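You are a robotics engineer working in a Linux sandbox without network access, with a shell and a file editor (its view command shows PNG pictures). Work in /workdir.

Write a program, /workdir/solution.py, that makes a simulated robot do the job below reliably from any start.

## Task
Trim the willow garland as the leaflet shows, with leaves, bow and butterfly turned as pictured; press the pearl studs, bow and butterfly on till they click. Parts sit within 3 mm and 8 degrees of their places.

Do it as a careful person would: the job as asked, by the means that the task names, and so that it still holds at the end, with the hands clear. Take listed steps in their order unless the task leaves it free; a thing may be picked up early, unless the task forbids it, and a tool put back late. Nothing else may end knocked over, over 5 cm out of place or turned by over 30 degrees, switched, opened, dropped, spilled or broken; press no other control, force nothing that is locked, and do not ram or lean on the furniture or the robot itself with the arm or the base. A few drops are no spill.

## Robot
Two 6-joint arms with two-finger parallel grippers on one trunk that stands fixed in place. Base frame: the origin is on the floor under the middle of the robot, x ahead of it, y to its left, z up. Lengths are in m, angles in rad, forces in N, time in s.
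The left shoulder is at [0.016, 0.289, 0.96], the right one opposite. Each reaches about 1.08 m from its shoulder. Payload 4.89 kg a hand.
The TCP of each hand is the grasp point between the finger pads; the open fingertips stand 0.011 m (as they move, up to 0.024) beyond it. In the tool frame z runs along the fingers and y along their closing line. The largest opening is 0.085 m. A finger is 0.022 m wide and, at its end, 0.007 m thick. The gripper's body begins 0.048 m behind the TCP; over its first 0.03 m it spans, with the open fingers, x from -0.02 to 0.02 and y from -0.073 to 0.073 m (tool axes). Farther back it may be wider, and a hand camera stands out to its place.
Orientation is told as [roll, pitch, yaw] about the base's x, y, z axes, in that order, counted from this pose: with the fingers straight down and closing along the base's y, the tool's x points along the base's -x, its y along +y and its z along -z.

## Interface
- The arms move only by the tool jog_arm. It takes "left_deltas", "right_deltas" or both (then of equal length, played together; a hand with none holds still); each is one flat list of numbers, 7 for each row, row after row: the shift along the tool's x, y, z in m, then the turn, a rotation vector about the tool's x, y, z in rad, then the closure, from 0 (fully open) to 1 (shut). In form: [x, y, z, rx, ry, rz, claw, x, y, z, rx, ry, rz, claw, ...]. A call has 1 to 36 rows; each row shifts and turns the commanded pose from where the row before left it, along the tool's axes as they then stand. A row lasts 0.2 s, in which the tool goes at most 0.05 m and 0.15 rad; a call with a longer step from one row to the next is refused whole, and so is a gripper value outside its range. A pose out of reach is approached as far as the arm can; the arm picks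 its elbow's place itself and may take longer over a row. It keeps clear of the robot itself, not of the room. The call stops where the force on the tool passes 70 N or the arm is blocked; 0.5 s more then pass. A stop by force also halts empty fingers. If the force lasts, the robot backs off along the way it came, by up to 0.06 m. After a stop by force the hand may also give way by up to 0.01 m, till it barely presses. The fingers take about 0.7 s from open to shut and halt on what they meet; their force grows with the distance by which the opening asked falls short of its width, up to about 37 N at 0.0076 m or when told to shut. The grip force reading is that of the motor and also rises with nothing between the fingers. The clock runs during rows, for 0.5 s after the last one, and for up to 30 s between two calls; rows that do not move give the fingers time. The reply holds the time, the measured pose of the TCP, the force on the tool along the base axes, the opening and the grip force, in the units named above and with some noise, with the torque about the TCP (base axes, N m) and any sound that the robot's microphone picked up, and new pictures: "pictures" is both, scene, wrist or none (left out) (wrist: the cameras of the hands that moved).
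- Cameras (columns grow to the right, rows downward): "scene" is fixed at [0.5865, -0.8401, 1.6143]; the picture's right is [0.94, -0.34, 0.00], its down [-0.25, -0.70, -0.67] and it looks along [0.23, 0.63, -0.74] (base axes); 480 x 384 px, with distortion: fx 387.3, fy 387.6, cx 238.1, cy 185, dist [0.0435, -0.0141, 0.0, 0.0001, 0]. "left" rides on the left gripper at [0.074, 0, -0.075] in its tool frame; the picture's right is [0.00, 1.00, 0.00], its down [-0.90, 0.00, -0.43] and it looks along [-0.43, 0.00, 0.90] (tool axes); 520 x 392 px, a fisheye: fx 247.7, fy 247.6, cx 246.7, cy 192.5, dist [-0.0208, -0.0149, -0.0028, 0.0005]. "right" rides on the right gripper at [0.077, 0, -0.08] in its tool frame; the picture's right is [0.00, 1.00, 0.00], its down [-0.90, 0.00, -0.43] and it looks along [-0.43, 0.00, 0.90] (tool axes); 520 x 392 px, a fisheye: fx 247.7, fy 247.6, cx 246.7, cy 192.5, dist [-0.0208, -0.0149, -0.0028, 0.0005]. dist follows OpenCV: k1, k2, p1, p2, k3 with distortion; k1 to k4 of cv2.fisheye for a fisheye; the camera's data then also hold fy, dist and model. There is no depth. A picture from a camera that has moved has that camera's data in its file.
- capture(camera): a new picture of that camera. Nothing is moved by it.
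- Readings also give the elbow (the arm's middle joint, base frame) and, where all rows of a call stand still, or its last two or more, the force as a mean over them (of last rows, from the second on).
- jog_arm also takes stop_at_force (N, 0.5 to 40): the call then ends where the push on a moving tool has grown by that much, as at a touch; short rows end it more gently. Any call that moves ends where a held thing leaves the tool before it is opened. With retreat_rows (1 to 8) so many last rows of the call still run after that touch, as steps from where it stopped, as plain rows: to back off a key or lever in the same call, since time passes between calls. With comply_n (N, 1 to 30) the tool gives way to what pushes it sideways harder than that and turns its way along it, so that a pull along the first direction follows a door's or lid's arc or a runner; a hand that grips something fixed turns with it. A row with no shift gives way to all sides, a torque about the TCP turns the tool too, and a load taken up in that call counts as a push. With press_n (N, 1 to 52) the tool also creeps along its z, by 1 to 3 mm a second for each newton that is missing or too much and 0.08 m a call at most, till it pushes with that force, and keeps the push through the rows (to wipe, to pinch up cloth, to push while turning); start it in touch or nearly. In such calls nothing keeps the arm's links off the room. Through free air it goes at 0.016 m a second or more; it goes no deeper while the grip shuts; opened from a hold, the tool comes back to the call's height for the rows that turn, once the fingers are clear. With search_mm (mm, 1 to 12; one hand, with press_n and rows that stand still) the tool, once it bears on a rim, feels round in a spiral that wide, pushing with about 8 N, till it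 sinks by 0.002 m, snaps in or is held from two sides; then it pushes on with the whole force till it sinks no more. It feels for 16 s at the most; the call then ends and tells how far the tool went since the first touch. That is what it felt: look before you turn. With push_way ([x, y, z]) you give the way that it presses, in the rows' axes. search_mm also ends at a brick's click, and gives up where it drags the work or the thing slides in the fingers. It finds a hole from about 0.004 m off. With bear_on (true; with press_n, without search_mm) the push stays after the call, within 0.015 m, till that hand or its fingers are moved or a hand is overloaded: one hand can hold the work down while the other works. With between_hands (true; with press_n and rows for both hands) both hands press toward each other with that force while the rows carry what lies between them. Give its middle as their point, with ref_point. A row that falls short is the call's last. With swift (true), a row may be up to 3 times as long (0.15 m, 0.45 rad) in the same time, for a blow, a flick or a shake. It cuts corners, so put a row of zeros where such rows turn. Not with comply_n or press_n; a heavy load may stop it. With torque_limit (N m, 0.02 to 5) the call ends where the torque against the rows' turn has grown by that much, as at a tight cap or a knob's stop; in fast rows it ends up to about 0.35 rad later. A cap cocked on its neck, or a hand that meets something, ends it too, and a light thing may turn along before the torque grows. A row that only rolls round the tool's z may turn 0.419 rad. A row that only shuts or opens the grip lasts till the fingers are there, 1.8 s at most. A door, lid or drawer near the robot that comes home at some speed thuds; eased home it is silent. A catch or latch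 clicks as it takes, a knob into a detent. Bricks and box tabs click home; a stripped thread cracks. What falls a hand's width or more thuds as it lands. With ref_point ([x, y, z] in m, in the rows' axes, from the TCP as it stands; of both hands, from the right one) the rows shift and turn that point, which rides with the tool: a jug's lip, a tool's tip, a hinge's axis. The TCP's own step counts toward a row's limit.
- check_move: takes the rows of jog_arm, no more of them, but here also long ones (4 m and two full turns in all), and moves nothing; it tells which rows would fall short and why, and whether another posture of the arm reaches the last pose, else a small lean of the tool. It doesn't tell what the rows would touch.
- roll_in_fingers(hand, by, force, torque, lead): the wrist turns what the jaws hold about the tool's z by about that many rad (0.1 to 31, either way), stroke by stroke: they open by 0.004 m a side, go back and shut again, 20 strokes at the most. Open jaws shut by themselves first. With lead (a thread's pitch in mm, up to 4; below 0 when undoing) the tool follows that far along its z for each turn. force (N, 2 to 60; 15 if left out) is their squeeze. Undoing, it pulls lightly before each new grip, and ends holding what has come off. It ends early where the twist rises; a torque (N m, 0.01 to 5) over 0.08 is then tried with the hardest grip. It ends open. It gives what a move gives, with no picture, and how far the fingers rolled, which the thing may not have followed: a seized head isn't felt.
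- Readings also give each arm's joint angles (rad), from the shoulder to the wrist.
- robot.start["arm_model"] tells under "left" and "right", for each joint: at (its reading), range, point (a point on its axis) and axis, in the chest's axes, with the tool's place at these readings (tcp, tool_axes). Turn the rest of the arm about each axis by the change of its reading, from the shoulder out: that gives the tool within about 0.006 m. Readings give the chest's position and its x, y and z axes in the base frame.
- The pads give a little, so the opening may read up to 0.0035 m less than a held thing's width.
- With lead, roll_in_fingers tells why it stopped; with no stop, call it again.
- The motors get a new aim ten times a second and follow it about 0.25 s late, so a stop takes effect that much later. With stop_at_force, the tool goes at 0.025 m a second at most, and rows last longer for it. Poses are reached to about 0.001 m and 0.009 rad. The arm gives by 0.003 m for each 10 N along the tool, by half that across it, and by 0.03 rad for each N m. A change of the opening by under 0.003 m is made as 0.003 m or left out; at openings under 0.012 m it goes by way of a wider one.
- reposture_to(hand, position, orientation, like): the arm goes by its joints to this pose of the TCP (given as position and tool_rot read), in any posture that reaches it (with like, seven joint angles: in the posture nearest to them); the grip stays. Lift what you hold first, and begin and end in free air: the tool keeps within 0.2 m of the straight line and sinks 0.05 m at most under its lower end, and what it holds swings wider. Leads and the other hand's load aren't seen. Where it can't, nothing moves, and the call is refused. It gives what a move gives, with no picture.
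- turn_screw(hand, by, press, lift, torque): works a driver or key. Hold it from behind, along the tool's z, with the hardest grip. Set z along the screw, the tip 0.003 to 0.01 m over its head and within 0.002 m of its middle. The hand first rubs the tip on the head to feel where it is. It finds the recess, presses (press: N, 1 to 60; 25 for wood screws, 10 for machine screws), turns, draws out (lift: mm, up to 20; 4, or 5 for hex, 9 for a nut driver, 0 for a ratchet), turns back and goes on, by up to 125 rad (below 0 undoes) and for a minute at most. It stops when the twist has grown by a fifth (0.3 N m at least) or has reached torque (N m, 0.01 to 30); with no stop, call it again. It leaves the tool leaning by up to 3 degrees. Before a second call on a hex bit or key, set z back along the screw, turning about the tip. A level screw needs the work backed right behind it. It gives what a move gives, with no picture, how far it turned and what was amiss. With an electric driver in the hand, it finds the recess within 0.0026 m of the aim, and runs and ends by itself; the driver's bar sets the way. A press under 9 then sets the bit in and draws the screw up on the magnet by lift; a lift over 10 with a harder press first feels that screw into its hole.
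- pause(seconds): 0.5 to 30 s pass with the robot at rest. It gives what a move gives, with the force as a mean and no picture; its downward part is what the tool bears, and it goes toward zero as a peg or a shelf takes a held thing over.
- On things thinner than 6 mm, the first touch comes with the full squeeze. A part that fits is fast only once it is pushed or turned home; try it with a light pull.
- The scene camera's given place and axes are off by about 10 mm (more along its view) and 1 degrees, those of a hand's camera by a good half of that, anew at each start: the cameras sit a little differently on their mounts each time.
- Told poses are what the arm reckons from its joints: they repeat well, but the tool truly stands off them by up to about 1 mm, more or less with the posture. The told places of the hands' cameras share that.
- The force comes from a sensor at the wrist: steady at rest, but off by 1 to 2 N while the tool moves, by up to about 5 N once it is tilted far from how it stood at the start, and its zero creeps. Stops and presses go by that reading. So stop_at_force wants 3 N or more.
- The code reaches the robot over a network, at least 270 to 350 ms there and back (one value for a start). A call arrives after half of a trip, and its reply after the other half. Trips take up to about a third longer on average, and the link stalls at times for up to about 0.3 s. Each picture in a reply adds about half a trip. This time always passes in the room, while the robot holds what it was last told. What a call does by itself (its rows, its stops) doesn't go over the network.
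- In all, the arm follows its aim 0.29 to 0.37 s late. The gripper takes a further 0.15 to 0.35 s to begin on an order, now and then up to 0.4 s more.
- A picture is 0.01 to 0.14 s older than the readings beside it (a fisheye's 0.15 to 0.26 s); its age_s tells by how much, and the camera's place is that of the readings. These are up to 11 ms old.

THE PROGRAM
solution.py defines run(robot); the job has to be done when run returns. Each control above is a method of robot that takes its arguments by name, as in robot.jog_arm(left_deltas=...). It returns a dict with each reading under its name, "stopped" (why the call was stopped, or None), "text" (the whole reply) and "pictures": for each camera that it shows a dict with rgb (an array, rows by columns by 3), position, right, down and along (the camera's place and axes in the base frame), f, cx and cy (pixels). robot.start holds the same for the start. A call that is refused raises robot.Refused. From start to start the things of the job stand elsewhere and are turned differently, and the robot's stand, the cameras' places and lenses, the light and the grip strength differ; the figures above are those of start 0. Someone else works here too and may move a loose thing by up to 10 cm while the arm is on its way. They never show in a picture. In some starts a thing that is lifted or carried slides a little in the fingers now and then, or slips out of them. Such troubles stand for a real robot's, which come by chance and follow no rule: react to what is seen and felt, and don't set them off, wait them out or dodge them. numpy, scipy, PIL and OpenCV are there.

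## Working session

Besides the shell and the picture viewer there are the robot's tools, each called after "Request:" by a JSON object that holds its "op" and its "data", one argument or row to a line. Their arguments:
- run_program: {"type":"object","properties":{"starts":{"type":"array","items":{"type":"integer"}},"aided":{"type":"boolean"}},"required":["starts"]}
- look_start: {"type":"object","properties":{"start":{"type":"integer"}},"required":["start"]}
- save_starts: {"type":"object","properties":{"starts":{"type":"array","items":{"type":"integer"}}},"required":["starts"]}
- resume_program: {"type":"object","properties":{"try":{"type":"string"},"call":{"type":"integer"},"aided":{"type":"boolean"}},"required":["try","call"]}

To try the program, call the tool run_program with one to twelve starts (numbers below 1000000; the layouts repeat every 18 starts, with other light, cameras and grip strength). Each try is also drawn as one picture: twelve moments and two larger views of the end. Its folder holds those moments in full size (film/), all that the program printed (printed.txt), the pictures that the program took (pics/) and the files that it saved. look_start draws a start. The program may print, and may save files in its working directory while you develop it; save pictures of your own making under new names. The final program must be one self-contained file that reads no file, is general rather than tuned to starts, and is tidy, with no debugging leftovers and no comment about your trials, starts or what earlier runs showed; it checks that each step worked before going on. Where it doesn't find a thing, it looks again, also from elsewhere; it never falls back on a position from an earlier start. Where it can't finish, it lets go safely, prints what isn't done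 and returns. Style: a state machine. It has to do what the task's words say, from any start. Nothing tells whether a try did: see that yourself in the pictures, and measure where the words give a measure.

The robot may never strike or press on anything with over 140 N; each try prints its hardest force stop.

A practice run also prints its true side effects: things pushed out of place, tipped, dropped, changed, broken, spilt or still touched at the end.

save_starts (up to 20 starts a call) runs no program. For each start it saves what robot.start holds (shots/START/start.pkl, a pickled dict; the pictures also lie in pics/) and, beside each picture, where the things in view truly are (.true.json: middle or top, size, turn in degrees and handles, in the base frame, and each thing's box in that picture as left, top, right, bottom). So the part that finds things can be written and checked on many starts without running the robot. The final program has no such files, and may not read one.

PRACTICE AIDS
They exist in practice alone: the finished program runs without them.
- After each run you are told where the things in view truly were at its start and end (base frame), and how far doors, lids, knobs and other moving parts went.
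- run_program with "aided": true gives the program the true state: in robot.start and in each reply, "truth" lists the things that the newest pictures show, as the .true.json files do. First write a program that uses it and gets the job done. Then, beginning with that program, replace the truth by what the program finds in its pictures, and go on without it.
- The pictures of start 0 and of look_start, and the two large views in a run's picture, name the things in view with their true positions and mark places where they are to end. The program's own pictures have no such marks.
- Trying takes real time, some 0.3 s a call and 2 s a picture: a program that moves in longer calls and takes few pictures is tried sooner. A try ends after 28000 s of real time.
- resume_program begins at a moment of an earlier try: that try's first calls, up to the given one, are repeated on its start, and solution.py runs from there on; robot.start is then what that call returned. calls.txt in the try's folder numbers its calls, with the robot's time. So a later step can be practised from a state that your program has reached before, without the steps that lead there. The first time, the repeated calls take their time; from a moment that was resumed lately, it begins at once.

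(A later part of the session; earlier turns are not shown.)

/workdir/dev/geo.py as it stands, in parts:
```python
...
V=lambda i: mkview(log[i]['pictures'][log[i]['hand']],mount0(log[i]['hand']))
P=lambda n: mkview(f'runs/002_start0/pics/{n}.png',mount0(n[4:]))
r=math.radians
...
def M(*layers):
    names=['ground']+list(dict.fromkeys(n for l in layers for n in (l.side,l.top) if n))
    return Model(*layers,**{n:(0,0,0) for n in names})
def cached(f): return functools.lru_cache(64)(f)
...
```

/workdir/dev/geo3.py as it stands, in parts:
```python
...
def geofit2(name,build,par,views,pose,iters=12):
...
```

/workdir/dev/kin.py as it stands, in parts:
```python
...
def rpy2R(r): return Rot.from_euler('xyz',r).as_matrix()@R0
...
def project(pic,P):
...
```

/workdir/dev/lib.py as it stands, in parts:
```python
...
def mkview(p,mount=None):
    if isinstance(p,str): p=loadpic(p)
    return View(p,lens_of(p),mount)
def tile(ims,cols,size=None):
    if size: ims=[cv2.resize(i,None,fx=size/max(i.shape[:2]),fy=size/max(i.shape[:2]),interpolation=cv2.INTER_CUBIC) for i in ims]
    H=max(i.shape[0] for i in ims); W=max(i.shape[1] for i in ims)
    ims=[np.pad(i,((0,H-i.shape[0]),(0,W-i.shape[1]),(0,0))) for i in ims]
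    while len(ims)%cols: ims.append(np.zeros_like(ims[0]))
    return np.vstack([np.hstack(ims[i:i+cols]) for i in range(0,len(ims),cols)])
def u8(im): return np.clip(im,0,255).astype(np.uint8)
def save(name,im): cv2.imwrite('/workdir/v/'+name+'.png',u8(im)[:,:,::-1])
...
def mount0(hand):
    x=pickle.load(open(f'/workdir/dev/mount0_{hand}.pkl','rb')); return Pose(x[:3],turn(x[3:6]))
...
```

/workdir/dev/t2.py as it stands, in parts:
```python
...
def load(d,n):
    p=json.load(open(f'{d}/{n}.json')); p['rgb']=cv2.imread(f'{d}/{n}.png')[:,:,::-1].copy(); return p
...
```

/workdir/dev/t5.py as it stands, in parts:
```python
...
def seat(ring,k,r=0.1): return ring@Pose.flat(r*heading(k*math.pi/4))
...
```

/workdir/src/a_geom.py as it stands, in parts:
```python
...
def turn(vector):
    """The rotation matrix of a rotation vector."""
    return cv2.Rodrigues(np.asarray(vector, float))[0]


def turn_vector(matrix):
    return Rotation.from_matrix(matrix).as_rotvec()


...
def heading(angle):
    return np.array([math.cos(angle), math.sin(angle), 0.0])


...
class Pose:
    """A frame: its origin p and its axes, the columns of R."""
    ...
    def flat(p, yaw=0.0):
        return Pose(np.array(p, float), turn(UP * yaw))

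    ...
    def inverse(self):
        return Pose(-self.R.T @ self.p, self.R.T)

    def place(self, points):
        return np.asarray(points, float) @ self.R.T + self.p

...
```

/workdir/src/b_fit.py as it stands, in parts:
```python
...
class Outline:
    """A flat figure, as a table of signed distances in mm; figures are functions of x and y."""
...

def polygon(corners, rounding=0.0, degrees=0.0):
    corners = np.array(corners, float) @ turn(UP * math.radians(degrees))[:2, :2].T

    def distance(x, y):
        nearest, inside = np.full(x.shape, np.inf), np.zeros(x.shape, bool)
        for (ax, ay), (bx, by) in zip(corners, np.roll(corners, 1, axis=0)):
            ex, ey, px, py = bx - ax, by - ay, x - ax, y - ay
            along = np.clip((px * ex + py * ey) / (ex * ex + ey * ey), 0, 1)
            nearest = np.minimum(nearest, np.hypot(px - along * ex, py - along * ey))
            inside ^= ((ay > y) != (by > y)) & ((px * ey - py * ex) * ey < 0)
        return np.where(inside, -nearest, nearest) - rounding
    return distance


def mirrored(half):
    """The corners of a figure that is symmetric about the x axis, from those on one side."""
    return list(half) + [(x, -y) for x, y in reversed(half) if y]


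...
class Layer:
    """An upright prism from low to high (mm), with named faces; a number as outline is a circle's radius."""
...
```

View /workdir/v/a.png

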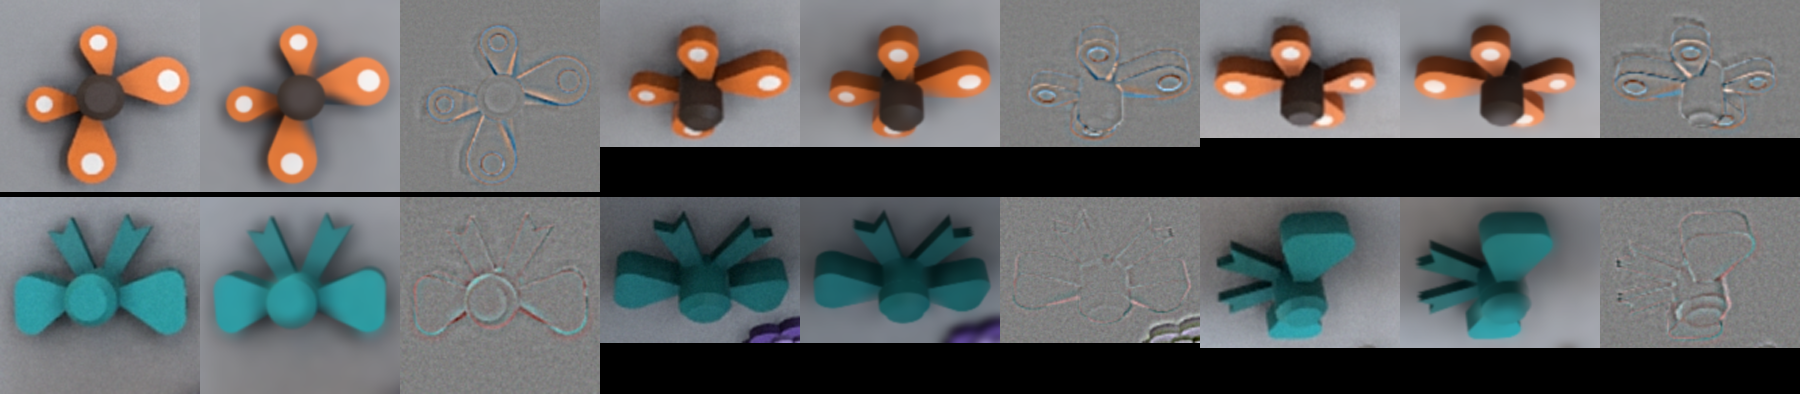

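```bash
cd /workdir; python3 - <<'EOF'
s=open('src/b_fit.py').read()
s=s.replace('''def mirrored(half):''','''def wings(*circles):
    """The hull of some circles (x, y, radius) and its mirror image in the x axis."""
    rim = np.array([np.array([x, y]) + radius * heading(k * math.pi / 16)[:2]
                    for x, y, radius in circles for k in range(32)], np.float32)
    hull = cv2.convexHull(rim)[:, 0]
    return [polygon(hull), polygon(hull * [1, -1])]


def mirrored(half):''').replace("def polygon(corners, rounding=0.0, degrees=0.0):","def polygon(corners, degrees=0.0):").replace(" - rounding\n","\n")
open('src/b_fit.py','w').write(s)
s=open('dev/geo3.py').read()
s=s[:s.index('ims=[]')]+'''ims=[]
wi=cached(lambda x1,y1,r1,a,b,x2,y2,r2,c,d: Outline(*wings((x1,y1,r1),(a,6,0),(b,6,0)),*wings((x2,y2,r2),(c,6,0),(d,5,0))))
sp=cached(lambda a,b,c,d,e,f: Outline(*wings((a,b,c)),*wings((d,e,f))))
ims+=geofit2('fly',lambda x1,y1,r1,a,b,x2,y2,r2,c,d,sx,sy,sr,tx,ty,tr,z0,t,ts,R,H1,R2,H:M(Layer(R,0,t,'body','wall'),Layer(wi(x1,y1,r1,a,b,x2,y2,r2,c,d),z0,t,'wing','edge'),Layer(sp(sx,sy,sr,tx,ty,tr),ts,ts,'spot'),Layer(R,t,H1,'body','wall'),Layer(R2,H1,H,'body')),
   dict(x1=12.9,y1=19.8,r1=9.05,a=-0.5,b=5,x2=-14,y2=14.9,r2=6.55,c=-1.5,d=-7,sx=13.7,sy=21,sr=4.1,tx=-14,ty=14.9,tr=3.1,z0=.5,t=8,ts=8.3,R=7.9,H1=18.2,R2=5.4,H=21),
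   [V(15),V(16),V(17),P('031_right'),V(12),V(14),V(18)][:4],Pose.flat([0.8666,-0.3477,Z],r(49.3)),8)
lp=cached(lambda w1,w2,x1,y1,r1,x2,y2,r2: Outline(*wings((w1,8,0),(w2,8,0),(x1,y1,r1),(x2,y2,r2))))
ta=cached(lambda a,b,c,d,e: Outline(*[polygon(mirrored([(5,a),(b,c),(d,0)]),s*e) for s in (1,-1)]))
ims+=geofit2('bow',lambda w1,w2,x1,y1,r1,x2,y2,r2,ta_,tb,tc,td,te,t,h,R,H1,R2,H:M(Layer(ta(ta_,tb,tc,td,te),0,t,'tail','edge'),Layer(R,0,h,'knot','wall'),Layer(lp(w1,w2,x1,y1,r1,x2,y2,r2),0,h,'loop','edge'),Layer(R,h,H1,'knot','wall'),Layer(R2,H1,H,'knot')),
   dict(w1=3,w2=-3,x1=5.5,y1=27.5,r1=6.5,x2=-5.5,y2=27.5,r2=6.5,ta_=3.2,tb=34.7,tc=5.5,td=29.8,te=27,t=4.5,h=10.4,R=9.5,H1=16,R2=7,H=19.4),
   [V(36),V(37),V(38),V(39),P('056_left')],Pose.flat([0.7866,0.2218,Z],r(196)))
save('a',tile(ims,9,200))
'''
open('dev/geo3.py','w').write(s)
EOF
time python3 dev/geo3.py
```

```text
fly {'x1': 13.08, 'y1': 19.97, 'r1': 9.07, 'a': -1.08, 'b': 3.89, 'x2': -13.95, 'y2': 14.91, 'r2': 6.61, 'c': -0.99, 'd': -4.27, 'sx': 14.11, 'sy': 20.93, 'sr': 4.15, 'tx': -13.94, 'ty': 14.91, 'tr': 3.12, 'z0': 0.62, 't': 7.63, 'ts': 7.87, 'R': 7.84, 'H1': 18.16, 'R2': 5.21, 'H': 20.92} last 0.32 [ 0.867 -0.347  0.74 ] [ 0.207  0.115  0.59   0.473 -0.122  0.219  0.261  0.514]
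bow {'w1': 2.82, 'w2': -1.69, 'x1': 4.21, 'y1': 27.63, 'r1': 5.99, 'x2': -7.18, 'y2': 27.48, 'r2': 7.25, 'ta_': 3.3, 'tb': 33.6, 'tc': 5.58, 'td': 28.67, 'te': 28.41, 't': 4.45, 'h': 10.41, 'R': 9.81, 'H1': 17.05, 'R2': 7.04, 'H': 20.11} last 0.55 [0.786 0.221 0.74 ] [-0.358  0.193  0.476  0.164  0.271 -0.224 -0.152  0.451  0.484  0.643]
real	1m9.938s
user	1m17.400s
sys	0m0.790s
```

View /workdir/v/a.png

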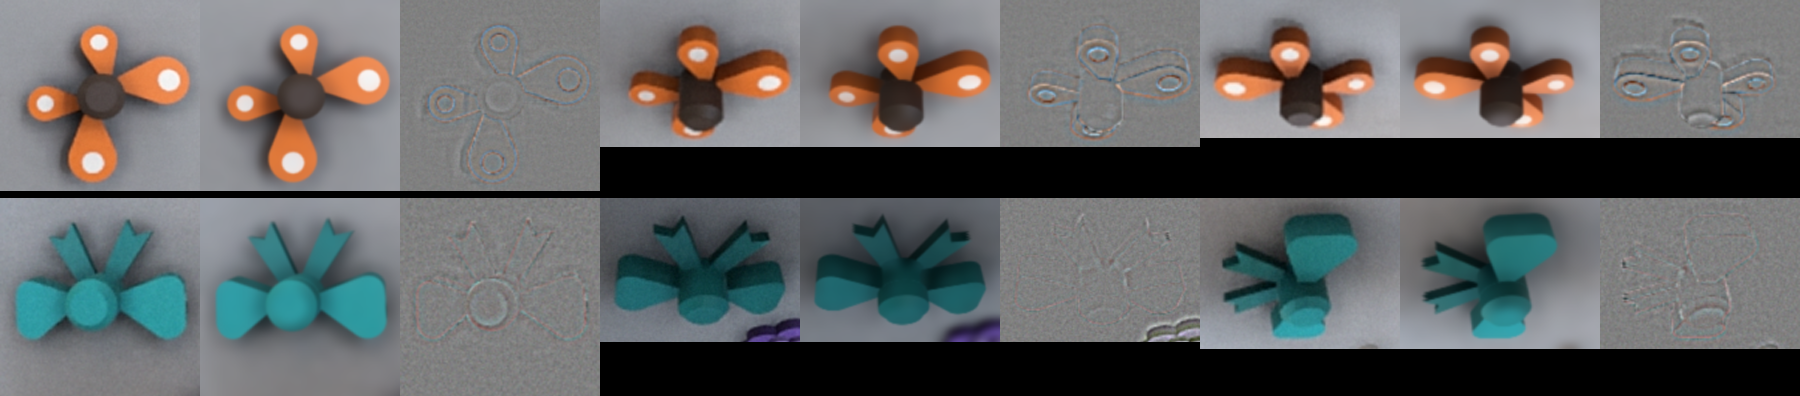

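```bash
cd /workdir; cat > dev/t7.py <<'EOF'
exec(open('/workdir/dev/lib.py').read())
from kin import rpy2R
log=pickle.load(open('runs/004_start0/log.pkl','rb'))
for hand in ('right','left'):
    T=[]
    for o in log:
        if o['hand']!=hand: continue
        tool=Pose(np.array(o[hand+'_position']),rpy2R(o[hand+'_tool_rot'])); v=mkview(o['pictures'][hand]); c=tool.inverse()@v.told
        T.append(np.r_[c.p*1000,turn_vector(c.R)])
    T=np.array(T); print(hand,T.mean(0),T.std(0)*[1,1,1,1000,1000,1000]); 
    if hand=='right': seat=Pose(T.mean(0)[:3]/1000,turn(T.mean(0)[3:]))
log=pickle.load(open('runs/003_start0/log.pkl','rb'))
ims=[]
for tag,o in log:
    if tag[0]!='pic' or tag[1] in (0.06,0.0): continue
    w=tag[1]*1000+0.3; v=mkview(o['pictures']['right'],mount0('right')); tool=v.told@seat.inverse()
    tip=np.interp(w,[0,20,40,60,85],[23.8,24,22.6,18.7,10.9])
    im=cv2.resize(u8(255*(v.rgb/255)**0.7)[200:392,70:450],None,fx=4,fy=4,interpolation=cv2.INTER_CUBIC)
    for s in (1,-1):
        for (x,y0,y1,z0,z1,col) in ((11,0,7,0,37.5,(255,0,0)),(7.5,7,13.5,6,37.5,(0,255,0)),(13.5,4,38,37,46,(0,120,255))):
            P=np.array([[a*x,s*(w/2+b),tip-c] for a in (1,-1) for b in (y0,y1) for c in (z0,z1)])*MM
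            uv=(v.project(tool.place(P))-[70,200]+0.5)*4-0.5
            for i in range(8):
                for b in (1,2,4):
                    if i&b: cv2.line(im,tuple(np.round(uv[i]).astype(int)),tuple(np.round(uv[i^b]).astype(int)),col,1)
    ims.append(im[:520])
save('a',tile(ims,1))
EOF
PYTHONPATH=dev python3 dev/t7.py
```

```text
Traceback (most recent call last):
  File "/workdir/dev/t7.py", line 1, in <module>
    exec(open('/workdir/dev/lib.py').read())
    ~~~~^^^^^^^^^^^^^^^^^^^^^^^^^^^^^^^^^^^^
  File "<string>", line 2, in <module>
  File "/workdir/src/a_geom.py", line 4, in <module>
    import cv2
ModuleNotFoundError: No module named 'cv2'
```

View /workdir/v/a.png

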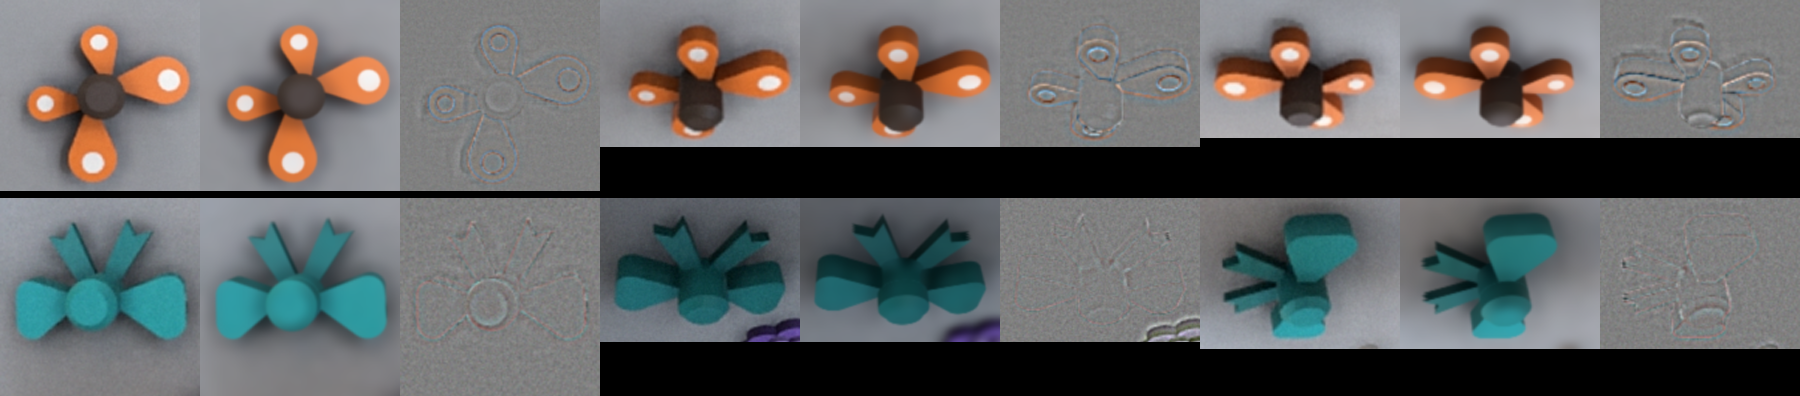

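```bash
cd /workdir; ls; ls src dev runs; cat src/a_geom.py
```

```text
dev
pics
runs
shots
solution.py
src
start0
v
dev:
e1.py
e2.py
e3.py
geo.py
geo2.py
geo3.py
kin.py
lib.py
mont.py
mount0_left.pkl
mount0_right.pkl
mv.py
t1.py
t2.py
t3.py
t4.py
t5.py
t6.py
t7.py

runs:
002_start0
003_start0
004_start0

src:
a_geom.py
b_fit.py
import math
from dataclasses import dataclass

import cv2
import numpy as np
from scipy.optimize import least_squares
from scipy.spatial.transform import Rotation

MM = 0.001
UP = np.array([0.0, 0.0, 1.0])
FINGERS_DOWN = np.diag([-1.0, 1.0, -1.0])


# ---------------------------------------------------------------- geometry

def turn(vector):
    """The rotation matrix of a rotation vector."""
    return cv2.Rodrigues(np.asarray(vector, float))[0]


def turn_vector(matrix):
    return Rotation.from_matrix(matrix).as_rotvec()


def wrap(angle, period=2 * math.pi):
    return (angle + period / 2) % period - period / 2


def heading(angle):
    return np.array([math.cos(angle), math.sin(angle), 0.0])


def length(vector):
    return float(np.linalg.norm(vector))


def unit(vector):
    return vector / np.linalg.norm(vector, axis=-1, keepdims=True)


@dataclass
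class Pose:
    """A frame: its origin p and its axes, the columns of R."""
    p: np.ndarray
    R: np.ndarray

    @staticmethod
    def flat(p, yaw=0.0):
        return Pose(np.array(p, float), turn(UP * yaw))

    def __matmul__(self, other):
        return Pose(self.p + self.R @ other.p, self.R @ other.R)

    def inverse(self):
        return Pose(-self.R.T @ self.p, self.R.T)

    def place(self, points):
        return np.asarray(points, float) @ self.R.T + self.p

    def local(self, points):
        return (np.asarray(points, float) - self.p) @ self.R

    def shifted(self, shift):
        return Pose(self.p + shift, self.R)

    def moved(self, twist):
        """Shifted by twist[:3] and turned about its own origin by twist[3:]."""
        return Pose(self.p + twist[:3], turn(twist[3:]) @ self.R)

    def twist_to(self, other):
        return np.r_[other.p - self.p, turn_vector(other.R @ self.R.T)]

    @property
    def yaw(self):
        return math.atan2(self.R[1, 0] - self.R[0, 1], self.R[0, 0] + self.R[1, 1])

    @property
    def lean(self):
        return math.acos(min(1.0, max(-1.0, self.R[2, 2])))


# ---------------------------------------------------------------- cameras

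class Lens:
    """Maps between pixels and rays in a camera's own axes."""

    def __init__(self, picture):
        self.focal = np.array([picture["f"], picture.get("fy", picture["f"])], float)
        self.middle = np.array([picture["cx"], picture["cy"]], float)
        self.fisheye = picture.get("model") == "fisheye"
        self.dist = np.r_[picture.get("dist", []), np.zeros(5)]
        self.height, self.width = picture["rgb"].shape[:2]
        self.widest = 1.08 if self.fisheye else 0.9
        grid = np.dstack(np.meshgrid(np.arange(self.width), np.arange(self.height)))
        self.rays = self.ray(grid).astype(np.float32)
        self.usable = self.rays[..., 2] > math.cos(self.widest)

    def radius(self, angle):
        k = self.dist
        if self.fisheye:
            s = angle * angle
            return angle * (1 + s * (k[0] + s * (k[1] + s * (k[2] + s * k[3]))))
        s = np.tan(angle) ** 2
        return np.tan(angle) * (1 + s * (k[0] + s * (k[1] + s * k[4])))

    def ray(self, pixels):
        offset = (pixels - self.middle) / self.focal
        radius = np.maximum(np.linalg.norm(offset, axis=-1, keepdims=True), 1e-9)
        angles = np.linspace(0.0, 1.3, 1000)
        angle = np.interp(radius, self.radius(angles), angles)
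        return np.concatenate([offset * np.sin(angle) / radius, np.cos(angle)], axis=-1)

    def project(self, points):
        across = np.maximum(np.hypot(points[..., 0], points[..., 1]), 1e-12)
        angle = np.minimum(np.arctan2(across, points[..., 2]), 1.3)
        return self.middle + self.focal * points[..., :2] * (self.radius(angle) / across)[..., None]

    def shows(self, points, border=0):
        u, v = np.moveaxis(self.project(points), -1, 0)
        return ((unit(points)[..., 2] > math.cos(self.widest - border / self.focal[0]))
                & (u > border) & (u < self.width - 1 - border)
                & (v > border) & (v < self.height - 1 - border))


class View:
    """A picture with its camera's place; mount corrects the place that the robot tells."""

    def __init__(self, picture, lens, mount=None):
        self.rgb = np.asarray(picture["rgb"], np.float32)[..., :3]
        self.lens = lens
        axes = np.array([picture["right"], picture["down"], picture["along"]], float).T
        self.told = Pose(np.array(picture["position"], float), Rotation.from_matrix(axes).as_matrix())
        self.camera = self.told @ mount if mount else self.told
        self.hidden = ~lens.usable

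    def project(self, points):
        return self.lens.project(self.camera.local(points))

    def ray(self, pixels):
        return self.lens.ray(pixels) @ self.camera.R.T

    def shows(self, points, border=0):
        return self.lens.shows(self.camera.local(points), border)
```

```bash
cd /workdir; cat src/b_fit.py; cat dev/lib.py; cat dev/mv.py
```

```text
# ---------------------------------------------------------------- shape models

class Outline:
    """A flat figure, as a table of signed distances in mm; figures are functions of x and y."""
    HALF, STEP = 60.0, 0.25

    def __init__(self, *figures):
        axis = np.arange(-self.HALF, self.HALF + self.STEP, self.STEP, dtype=np.float32)
        x, y = np.meshgrid(axis, axis)
        self.table = np.min([figure(x, y) for figure in figures], axis=0).astype(np.float32)
        self.radius = float(np.hypot(x, y)[self.table < self.STEP].max())

    def __call__(self, x, y):
        return cv2.remap(self.table, (x + self.HALF) / self.STEP, (y + self.HALF) / self.STEP,
                         cv2.INTER_LINEAR, borderMode=cv2.BORDER_REPLICATE)


def disc(radius, out=0.0, degrees=0.0):
    cx, cy, _ = out * heading(math.radians(degrees))
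    return lambda x, y: np.hypot(x - cx, y - cy) - radius


def rosette(count, radius, out, degrees=0.0):
    return [disc(radius, out, degrees + 360 * k / count) for k in range(count)]


def polygon(corners, degrees=0.0):
    corners = np.array(corners, float) @ turn(UP * math.radians(degrees))[:2, :2].T

    def distance(x, y):
        nearest, inside = np.full(x.shape, np.inf), np.zeros(x.shape, bool)
        for (ax, ay), (bx, by) in zip(corners, np.roll(corners, 1, axis=0)):
            ex, ey, px, py = bx - ax, by - ay, x - ax, y - ay
            along = np.clip((px * ex + py * ey) / (ex * ex + ey * ey), 0, 1)
            nearest = np.minimum(nearest, np.hypot(px - along * ex, py - along * ey))
            inside ^= ((ay > y) != (by > y)) & ((px * ey - py * ex) * ey < 0)
        return np.where(inside, -nearest, nearest)
    return distance


def wings(*circles):
    """The hull of some circles (x, y, radius) and its mirror image in the x axis."""
    rim = np.array([np.array([x, y]) + radius * heading(k * math.pi / 16)[:2]
                    for x, y, radius in circles for k in range(32)], np.float32)
    hull = cv2.convexHull(rim)[:, 0]
    return [polygon(hull), polygon(hull * [1, -1])]


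def mirrored(half):
    """The corners of a figure that is symmetric about the x axis, from those on one side."""
    return list(half) + [(x, -y) for x, y in reversed(half) if y]


@dataclass
class Layer:
    """An upright prism from low to high (mm), with named faces; a number as outline is a circle's radius."""
    outline: object
    low: float
    high: float
    top: str
    side: str = None

    @property
    def radius(self):
        return self.outline.radius if isinstance(self.outline, Outline) else self.outline

    def distances(self, eye, run_x, run_y):
        """How far each ray passes outside the whole prism, and outside its top face."""
        def at(z):
            return eye[0] + run_x * (z - eye[2]), eye[1] + run_y * (z - eye[2])

        if isinstance(self.outline, Outline):
            count = 1 + math.ceil((self.high - self.low) / 1.3)
            cuts = [self.outline(*at(z)) for z in np.linspace(self.high, self.low, count).tolist()]
            return np.min(cuts, axis=0), cuts[0]
        closest = eye[2] - (eye[0] * run_x + eye[1] * run_y) / (run_x ** 2 + run_y ** 2 + 1e-9)
        return (np.hypot(*at(np.clip(closest, self.low, self.high))) - self.outline,
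                np.hypot(*at(self.high)) - self.outline)


class Model:
    """A thing as a stack of layers, lowest first; colours gives each face's, the ground's first."""

    def __init__(self, *layers, **colours):
        self.layers = layers
        self.faces = list(colours)
        self.colours = np.array(list(colours.values()), np.float32)
        self.height = max(layer.high for layer in layers) * MM
        self.radius = max(layer.radius for layer in layers) * MM
        self.hull = MM * np.array([layer.radius * heading(k * math.pi / 8) + z * UP
                                   for layer in layers for z in (layer.low, layer.high) for k in range(16)])

    def cover(self, camera, rays, focal):
        """For each face, the share of each pixel that it covers; camera is in the thing's frame."""
        rays = rays @ camera.R.T.astype(np.float32)
        steep = np.copysign(np.maximum(np.abs(rays[..., 2]), 0.02), rays[..., 2])
        run_x, run_y = rays[..., 0] / steep, rays[..., 1] / steep
        eye = (camera.p / MM).tolist()
        pixel = 1.25 * length(eye) / focal
        shares = np.zeros((len(self.faces),) + rays.shape[:2], np.float32)
        shares[0] = 1.0
        for layer in self.layers:
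            whole, top = (np.clip(0.5 - d / pixel, 0, 1) for d in layer.distances(eye, run_x, run_y))
            shares *= 1 - whole
            shares[self.faces.index(layer.top)] += top
            shares[self.faces.index(layer.side or layer.top)] += whole - top
        return shares


# ---------------------------------------------------------------- fitting a model to pictures

def blurred(image, sigma):
    return cv2.GaussianBlur(image, (0, 0), sigma, borderType=cv2.BORDER_REPLICATE)


class Patch:
    """The pixels round a thing in one view, compared with a drawing of its model."""

    def __init__(self, view, model, pose, blur):
        self.view, self.model = view, model
        corners = view.project(pose.place(model.hull))
        size = np.array([view.lens.width, view.lens.height])
        margin = 7 + 3 * blur
        u0, v0 = np.clip(corners.min(axis=0) - margin, 0, size - 8).astype(int)
        u1, v1 = np.clip(corners.max(axis=0) + margin, [u0 + 8, v0 + 8], size).astype(int)
        self.window = (slice(v0, v1), slice(u0, u1))
        self.rays = view.lens.rays[self.window]
        self.seen = (~view.hidden[self.window]).astype(np.float32)
        self.rgb = blurred(view.rgb[self.window], blur) if blur else view.rgb[self.window]
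        self.softness = math.hypot(0.65, blur)
        self.reach = 3.0 + 2.0 * blur
        self.trust = self.seen

    def draw(self, pose):
        shares = self.model.cover(pose.inverse() @ self.view.camera, self.rays, float(self.view.lens.focal[0]))
        return np.array([blurred(share, self.softness) for share in shares])

    def paint(self, shares):
        """Each face's colour at each pixel, taken from where the face shows nearby."""
        colours = []
        for share in shares:
            weight = share ** 6 * self.trust
            sums = np.dstack([self.rgb * weight[..., None], weight])
            sums = (blurred(sums, self.reach) + 0.01 * cv2.blur(sums, (31, 31))
                    + 0.002 * sums.mean(axis=(0, 1)))
            colours.append(sums[..., :3] / (sums[..., 3:] + 1e-12))
        colours = np.array(colours)
        for _ in range(2):
            miss = self.rgb - np.einsum("kvu,kvuc->vuc", shares, colours)
            for share, colour in zip(shares, colours):
                weight = share * self.trust
                sums = blurred(np.dstack([miss * weight[..., None], weight]), 1.5 * self.reach)
                colour += sums[..., :3] / (sums[..., 3:] + 0.01)
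        return colours

    def equations(self, pose, twists):
        """The normal equations for a step along the twists."""
        shares = self.draw(pose)
        colours = self.paint(shares)
        self.shares, self.drawn = shares, np.einsum("kvu,kvuc->vuc", shares, colours)
        miss = self.rgb - self.drawn
        slopes = np.array([np.einsum("kvu,kvuc->vuc", self.draw(pose.moved(twist)) - shares, colours)
                           for twist in twists]).reshape(len(twists), -1)
        edges = (shares.max(axis=0) < 0.95) * self.seen
        size = np.square(miss).sum(axis=2)
        self.noise = max(float(np.median(size[edges > 0])) if edges.any() else 0.0, 12.0)
        self.trust = self.seen / (1 + size / (8 * self.noise))
        weighted = slopes * np.repeat(self.trust.ravel(), 3) / self.noise
        return weighted @ slopes.T, weighted @ miss.ravel()


SHIFT, TURN = 0.1 * MM, 0.004
AXES = np.diag([SHIFT] * 3 + [TURN] * 3)


def fit(views, model, pose, twists, slack=None, blurs=(2.0, 0.0)):
    """Moves pose along the twists till the model matches the views.

    slack tells for each twist, in multiples of it, how far the start pose may be off.
    Returns the pose and the last patches.
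    """
    twists = np.array(twists)
    stiffness = np.diag(1 / np.square(np.full(len(twists), 100.0) if slack is None else np.array(slack, float)))
    gone = np.zeros(len(twists))
    for blur in blurs:
        patches = [Patch(view, model, pose.moved(gone @ twists), blur) for view in views]
        for _ in range(10):
            terms = [patch.equations(pose.moved(gone @ twists), twists) for patch in patches]
            normal = 0.05 * sum(term[0] for term in terms) + stiffness
            step = np.linalg.solve(normal, 0.05 * sum(term[1] for term in terms) - stiffness @ gone)
            step *= min(1.3, (8 + 8 * blur) / max(np.abs(step).max(), 1e-9))
            gone += step
            if np.abs(step).max() < 0.15 + 0.4 * blur:
                break
    return pose.moved(gone @ twists), patches


def across_sight(view, point):
    """Two twists that shift a point across the camera's line of sight."""
    sight = unit(point - view.camera.p)
    first = unit(np.cross(sight, view.camera.R[:, 1]))
    return [np.r_[SHIFT * way, 0, 0, 0] for way in (first, np.cross(sight, first))]


def seek(view, model, pose, reach):
    """Slides a drawing of the thing up to reach pixels about; returns the best likeness and pose."""
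    patch = Patch(view, model, pose, 0.0)
    drawing = np.einsum("kvu,kc->vuc", patch.draw(pose), model.colours)
    rows, columns = patch.window
    padded = cv2.copyMakeBorder(view.rgb, *[reach] * 4, cv2.BORDER_REPLICATE)
    field = padded[rows.start:rows.stop + 2 * reach, columns.start:columns.stop + 2 * reach]
    _, likeness, _, best = cv2.minMaxLoc(cv2.matchTemplate(field, drawing, cv2.TM_CCOEFF_NORMED))
    ray = view.ray(view.project(pose.p) + best - reach)
    return likeness, Pose(view.camera.p + ray * (pose.p[2] - view.camera.p[2]) / ray[2], pose.R)
import sys,pickle,json,time,glob,os
for _f in sorted(glob.glob('/workdir/src/*.py')): exec(compile(open(_f).read(),_f,'exec'))
np.set_printoptions(precision=3,suppress=True,linewidth=170)
_L={}
def lens_of(p):
    k=(p['f'],p['cx'],p['cy'])
    if k not in _L: _L[k]=Lens(p)
    return _L[k]
def loadpic(path):
    p=json.load(open(path[:-4]+'.json')); p['rgb']=cv2.imread(path)[:,:,::-1].copy(); return p
def mkview(p,mount=None):
    if isinstance(p,str): p=loadpic(p)
    return View(p,lens_of(p),mount)
def tile(ims,cols,size=None):
    if size: ims=[cv2.resize(i,None,fx=size/max(i.shape[:2]),fy=size/max(i.shape[:2]),interpolation=cv2.INTER_CUBIC) for i in ims]
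    H=max(i.shape[0] for i in ims); W=max(i.shape[1] for i in ims)
    ims=[np.pad(i,((0,H-i.shape[0]),(0,W-i.shape[1]),(0,0))) for i in ims]
    while len(ims)%cols: ims.append(np.zeros_like(ims[0]))
    return np.vstack([np.hstack(ims[i:i+cols]) for i in range(0,len(ims),cols)])
def u8(im): return np.clip(im,0,255).astype(np.uint8)
def save(name,im): cv2.imwrite('/workdir/v/'+name+'.png',u8(im)[:,:,::-1])
def triple(p): return [u8(p.rgb),u8(p.drawn),u8(128+2*(p.rgb-p.drawn)*p.seen[...,None])]
def mount0(hand):
    x=pickle.load(open(f'/workdir/dev/mount0_{hand}.pkl','rb')); return Pose(x[:3],turn(x[3:6]))
def rect(v,pose,half=0.05,res=0.000125,grid=True):
    a=np.arange(-half,half,res); X,Y=np.meshgrid(a,-a)
    uv=v.project(pose.place(np.dstack([X,Y,0*X]))).astype(np.float32)
    im=u8(cv2.remap(v.rgb,uv[...,0],uv[...,1],cv2.INTER_CUBIC))
    if grid:
        for g in np.arange(-4,5)*0.01:
            k=int(round((g+half)/res))
            if 0<=k<len(a): im[k,::4]=255*(g==0); im[::4,k]=255*(g==0)
    return im
import pickle
class Hand:
    def __init__(s,robot,name):
        s.r=robot; s.n=name; s.upd(robot.start); s.cp=s.p.copy(); s.cR=s.R.copy()
        s.claw=float(np.clip(1-robot.start[name+'_gripper_width']/0.085,0,1))
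    def upd(s,o):
        s.o=o; s.p=np.array(o[s.n+'_position']); s.R=rpy2R(o[s.n+'_tool_rot']); s.w=o[s.n+'_gripper_width']; s.f=np.array(o[s.n+'_ft_force'])
    def rows(s,p,R,step=0.04,ast=0.13):
        d=np.array(p)-s.cp; w=Rot.from_matrix(s.cR.T@R).as_rotvec()
        n=max(1,int(np.ceil(max(np.linalg.norm(d)/step,np.linalg.norm(w)/ast))))
        out=[]; Rc=s.cR
        for i in range(n):
            out.append(list(Rc.T@d/n)+list(w/n)+[s.claw]); Rc=Rc@rv(w/n)
        return out
    def jog(s,rows,**kw):
        o=s.r.jog_arm(**{s.n+'_deltas':[float(x) for r in rows for x in r]},**kw); s.upd(o)
        for r in rows: s.cp=s.cp+s.cR@np.array(r[:3]); s.cR=s.cR@rv(r[3:6])
        if o['stopped'] or 'press_n' in kw or np.linalg.norm(s.cp-s.p)>0.004: s.cp=s.p.copy()
        return o
    def go(s,p,R=None,step=0.04,wait=0,**kw):
        R=s.cR if R is None else R
        rows=s.rows(p,R,step)+[[0]*6+[s.claw]]*wait
        while len(rows)>36:
            s.jog(rows[:36]); rows=rows[36:]
        o=s.jog(rows,**kw)
        print(s.n,'t=%.1f'%o['time'],'err',np.round((s.p-p)*1000,1),np.round(Rot.from_matrix(s.R@R.T).as_rotvec(),3),'F',s.f,'w',s.w,o['stopped'])
        return o
    def grip(s,w,wait=2,**kw):
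        s.claw=float(np.clip(1-w/0.085,0,1))
        o=s.jog([[0]*6+[s.claw]]*wait,**kw); print(s.n,'grip',w,'->',s.w,o[s.n+'_gripper_force'],'t',o['time']); return o
def ori(yaw,tilt=0.): return Rz(yaw)@Ry(-tilt)@R0
```

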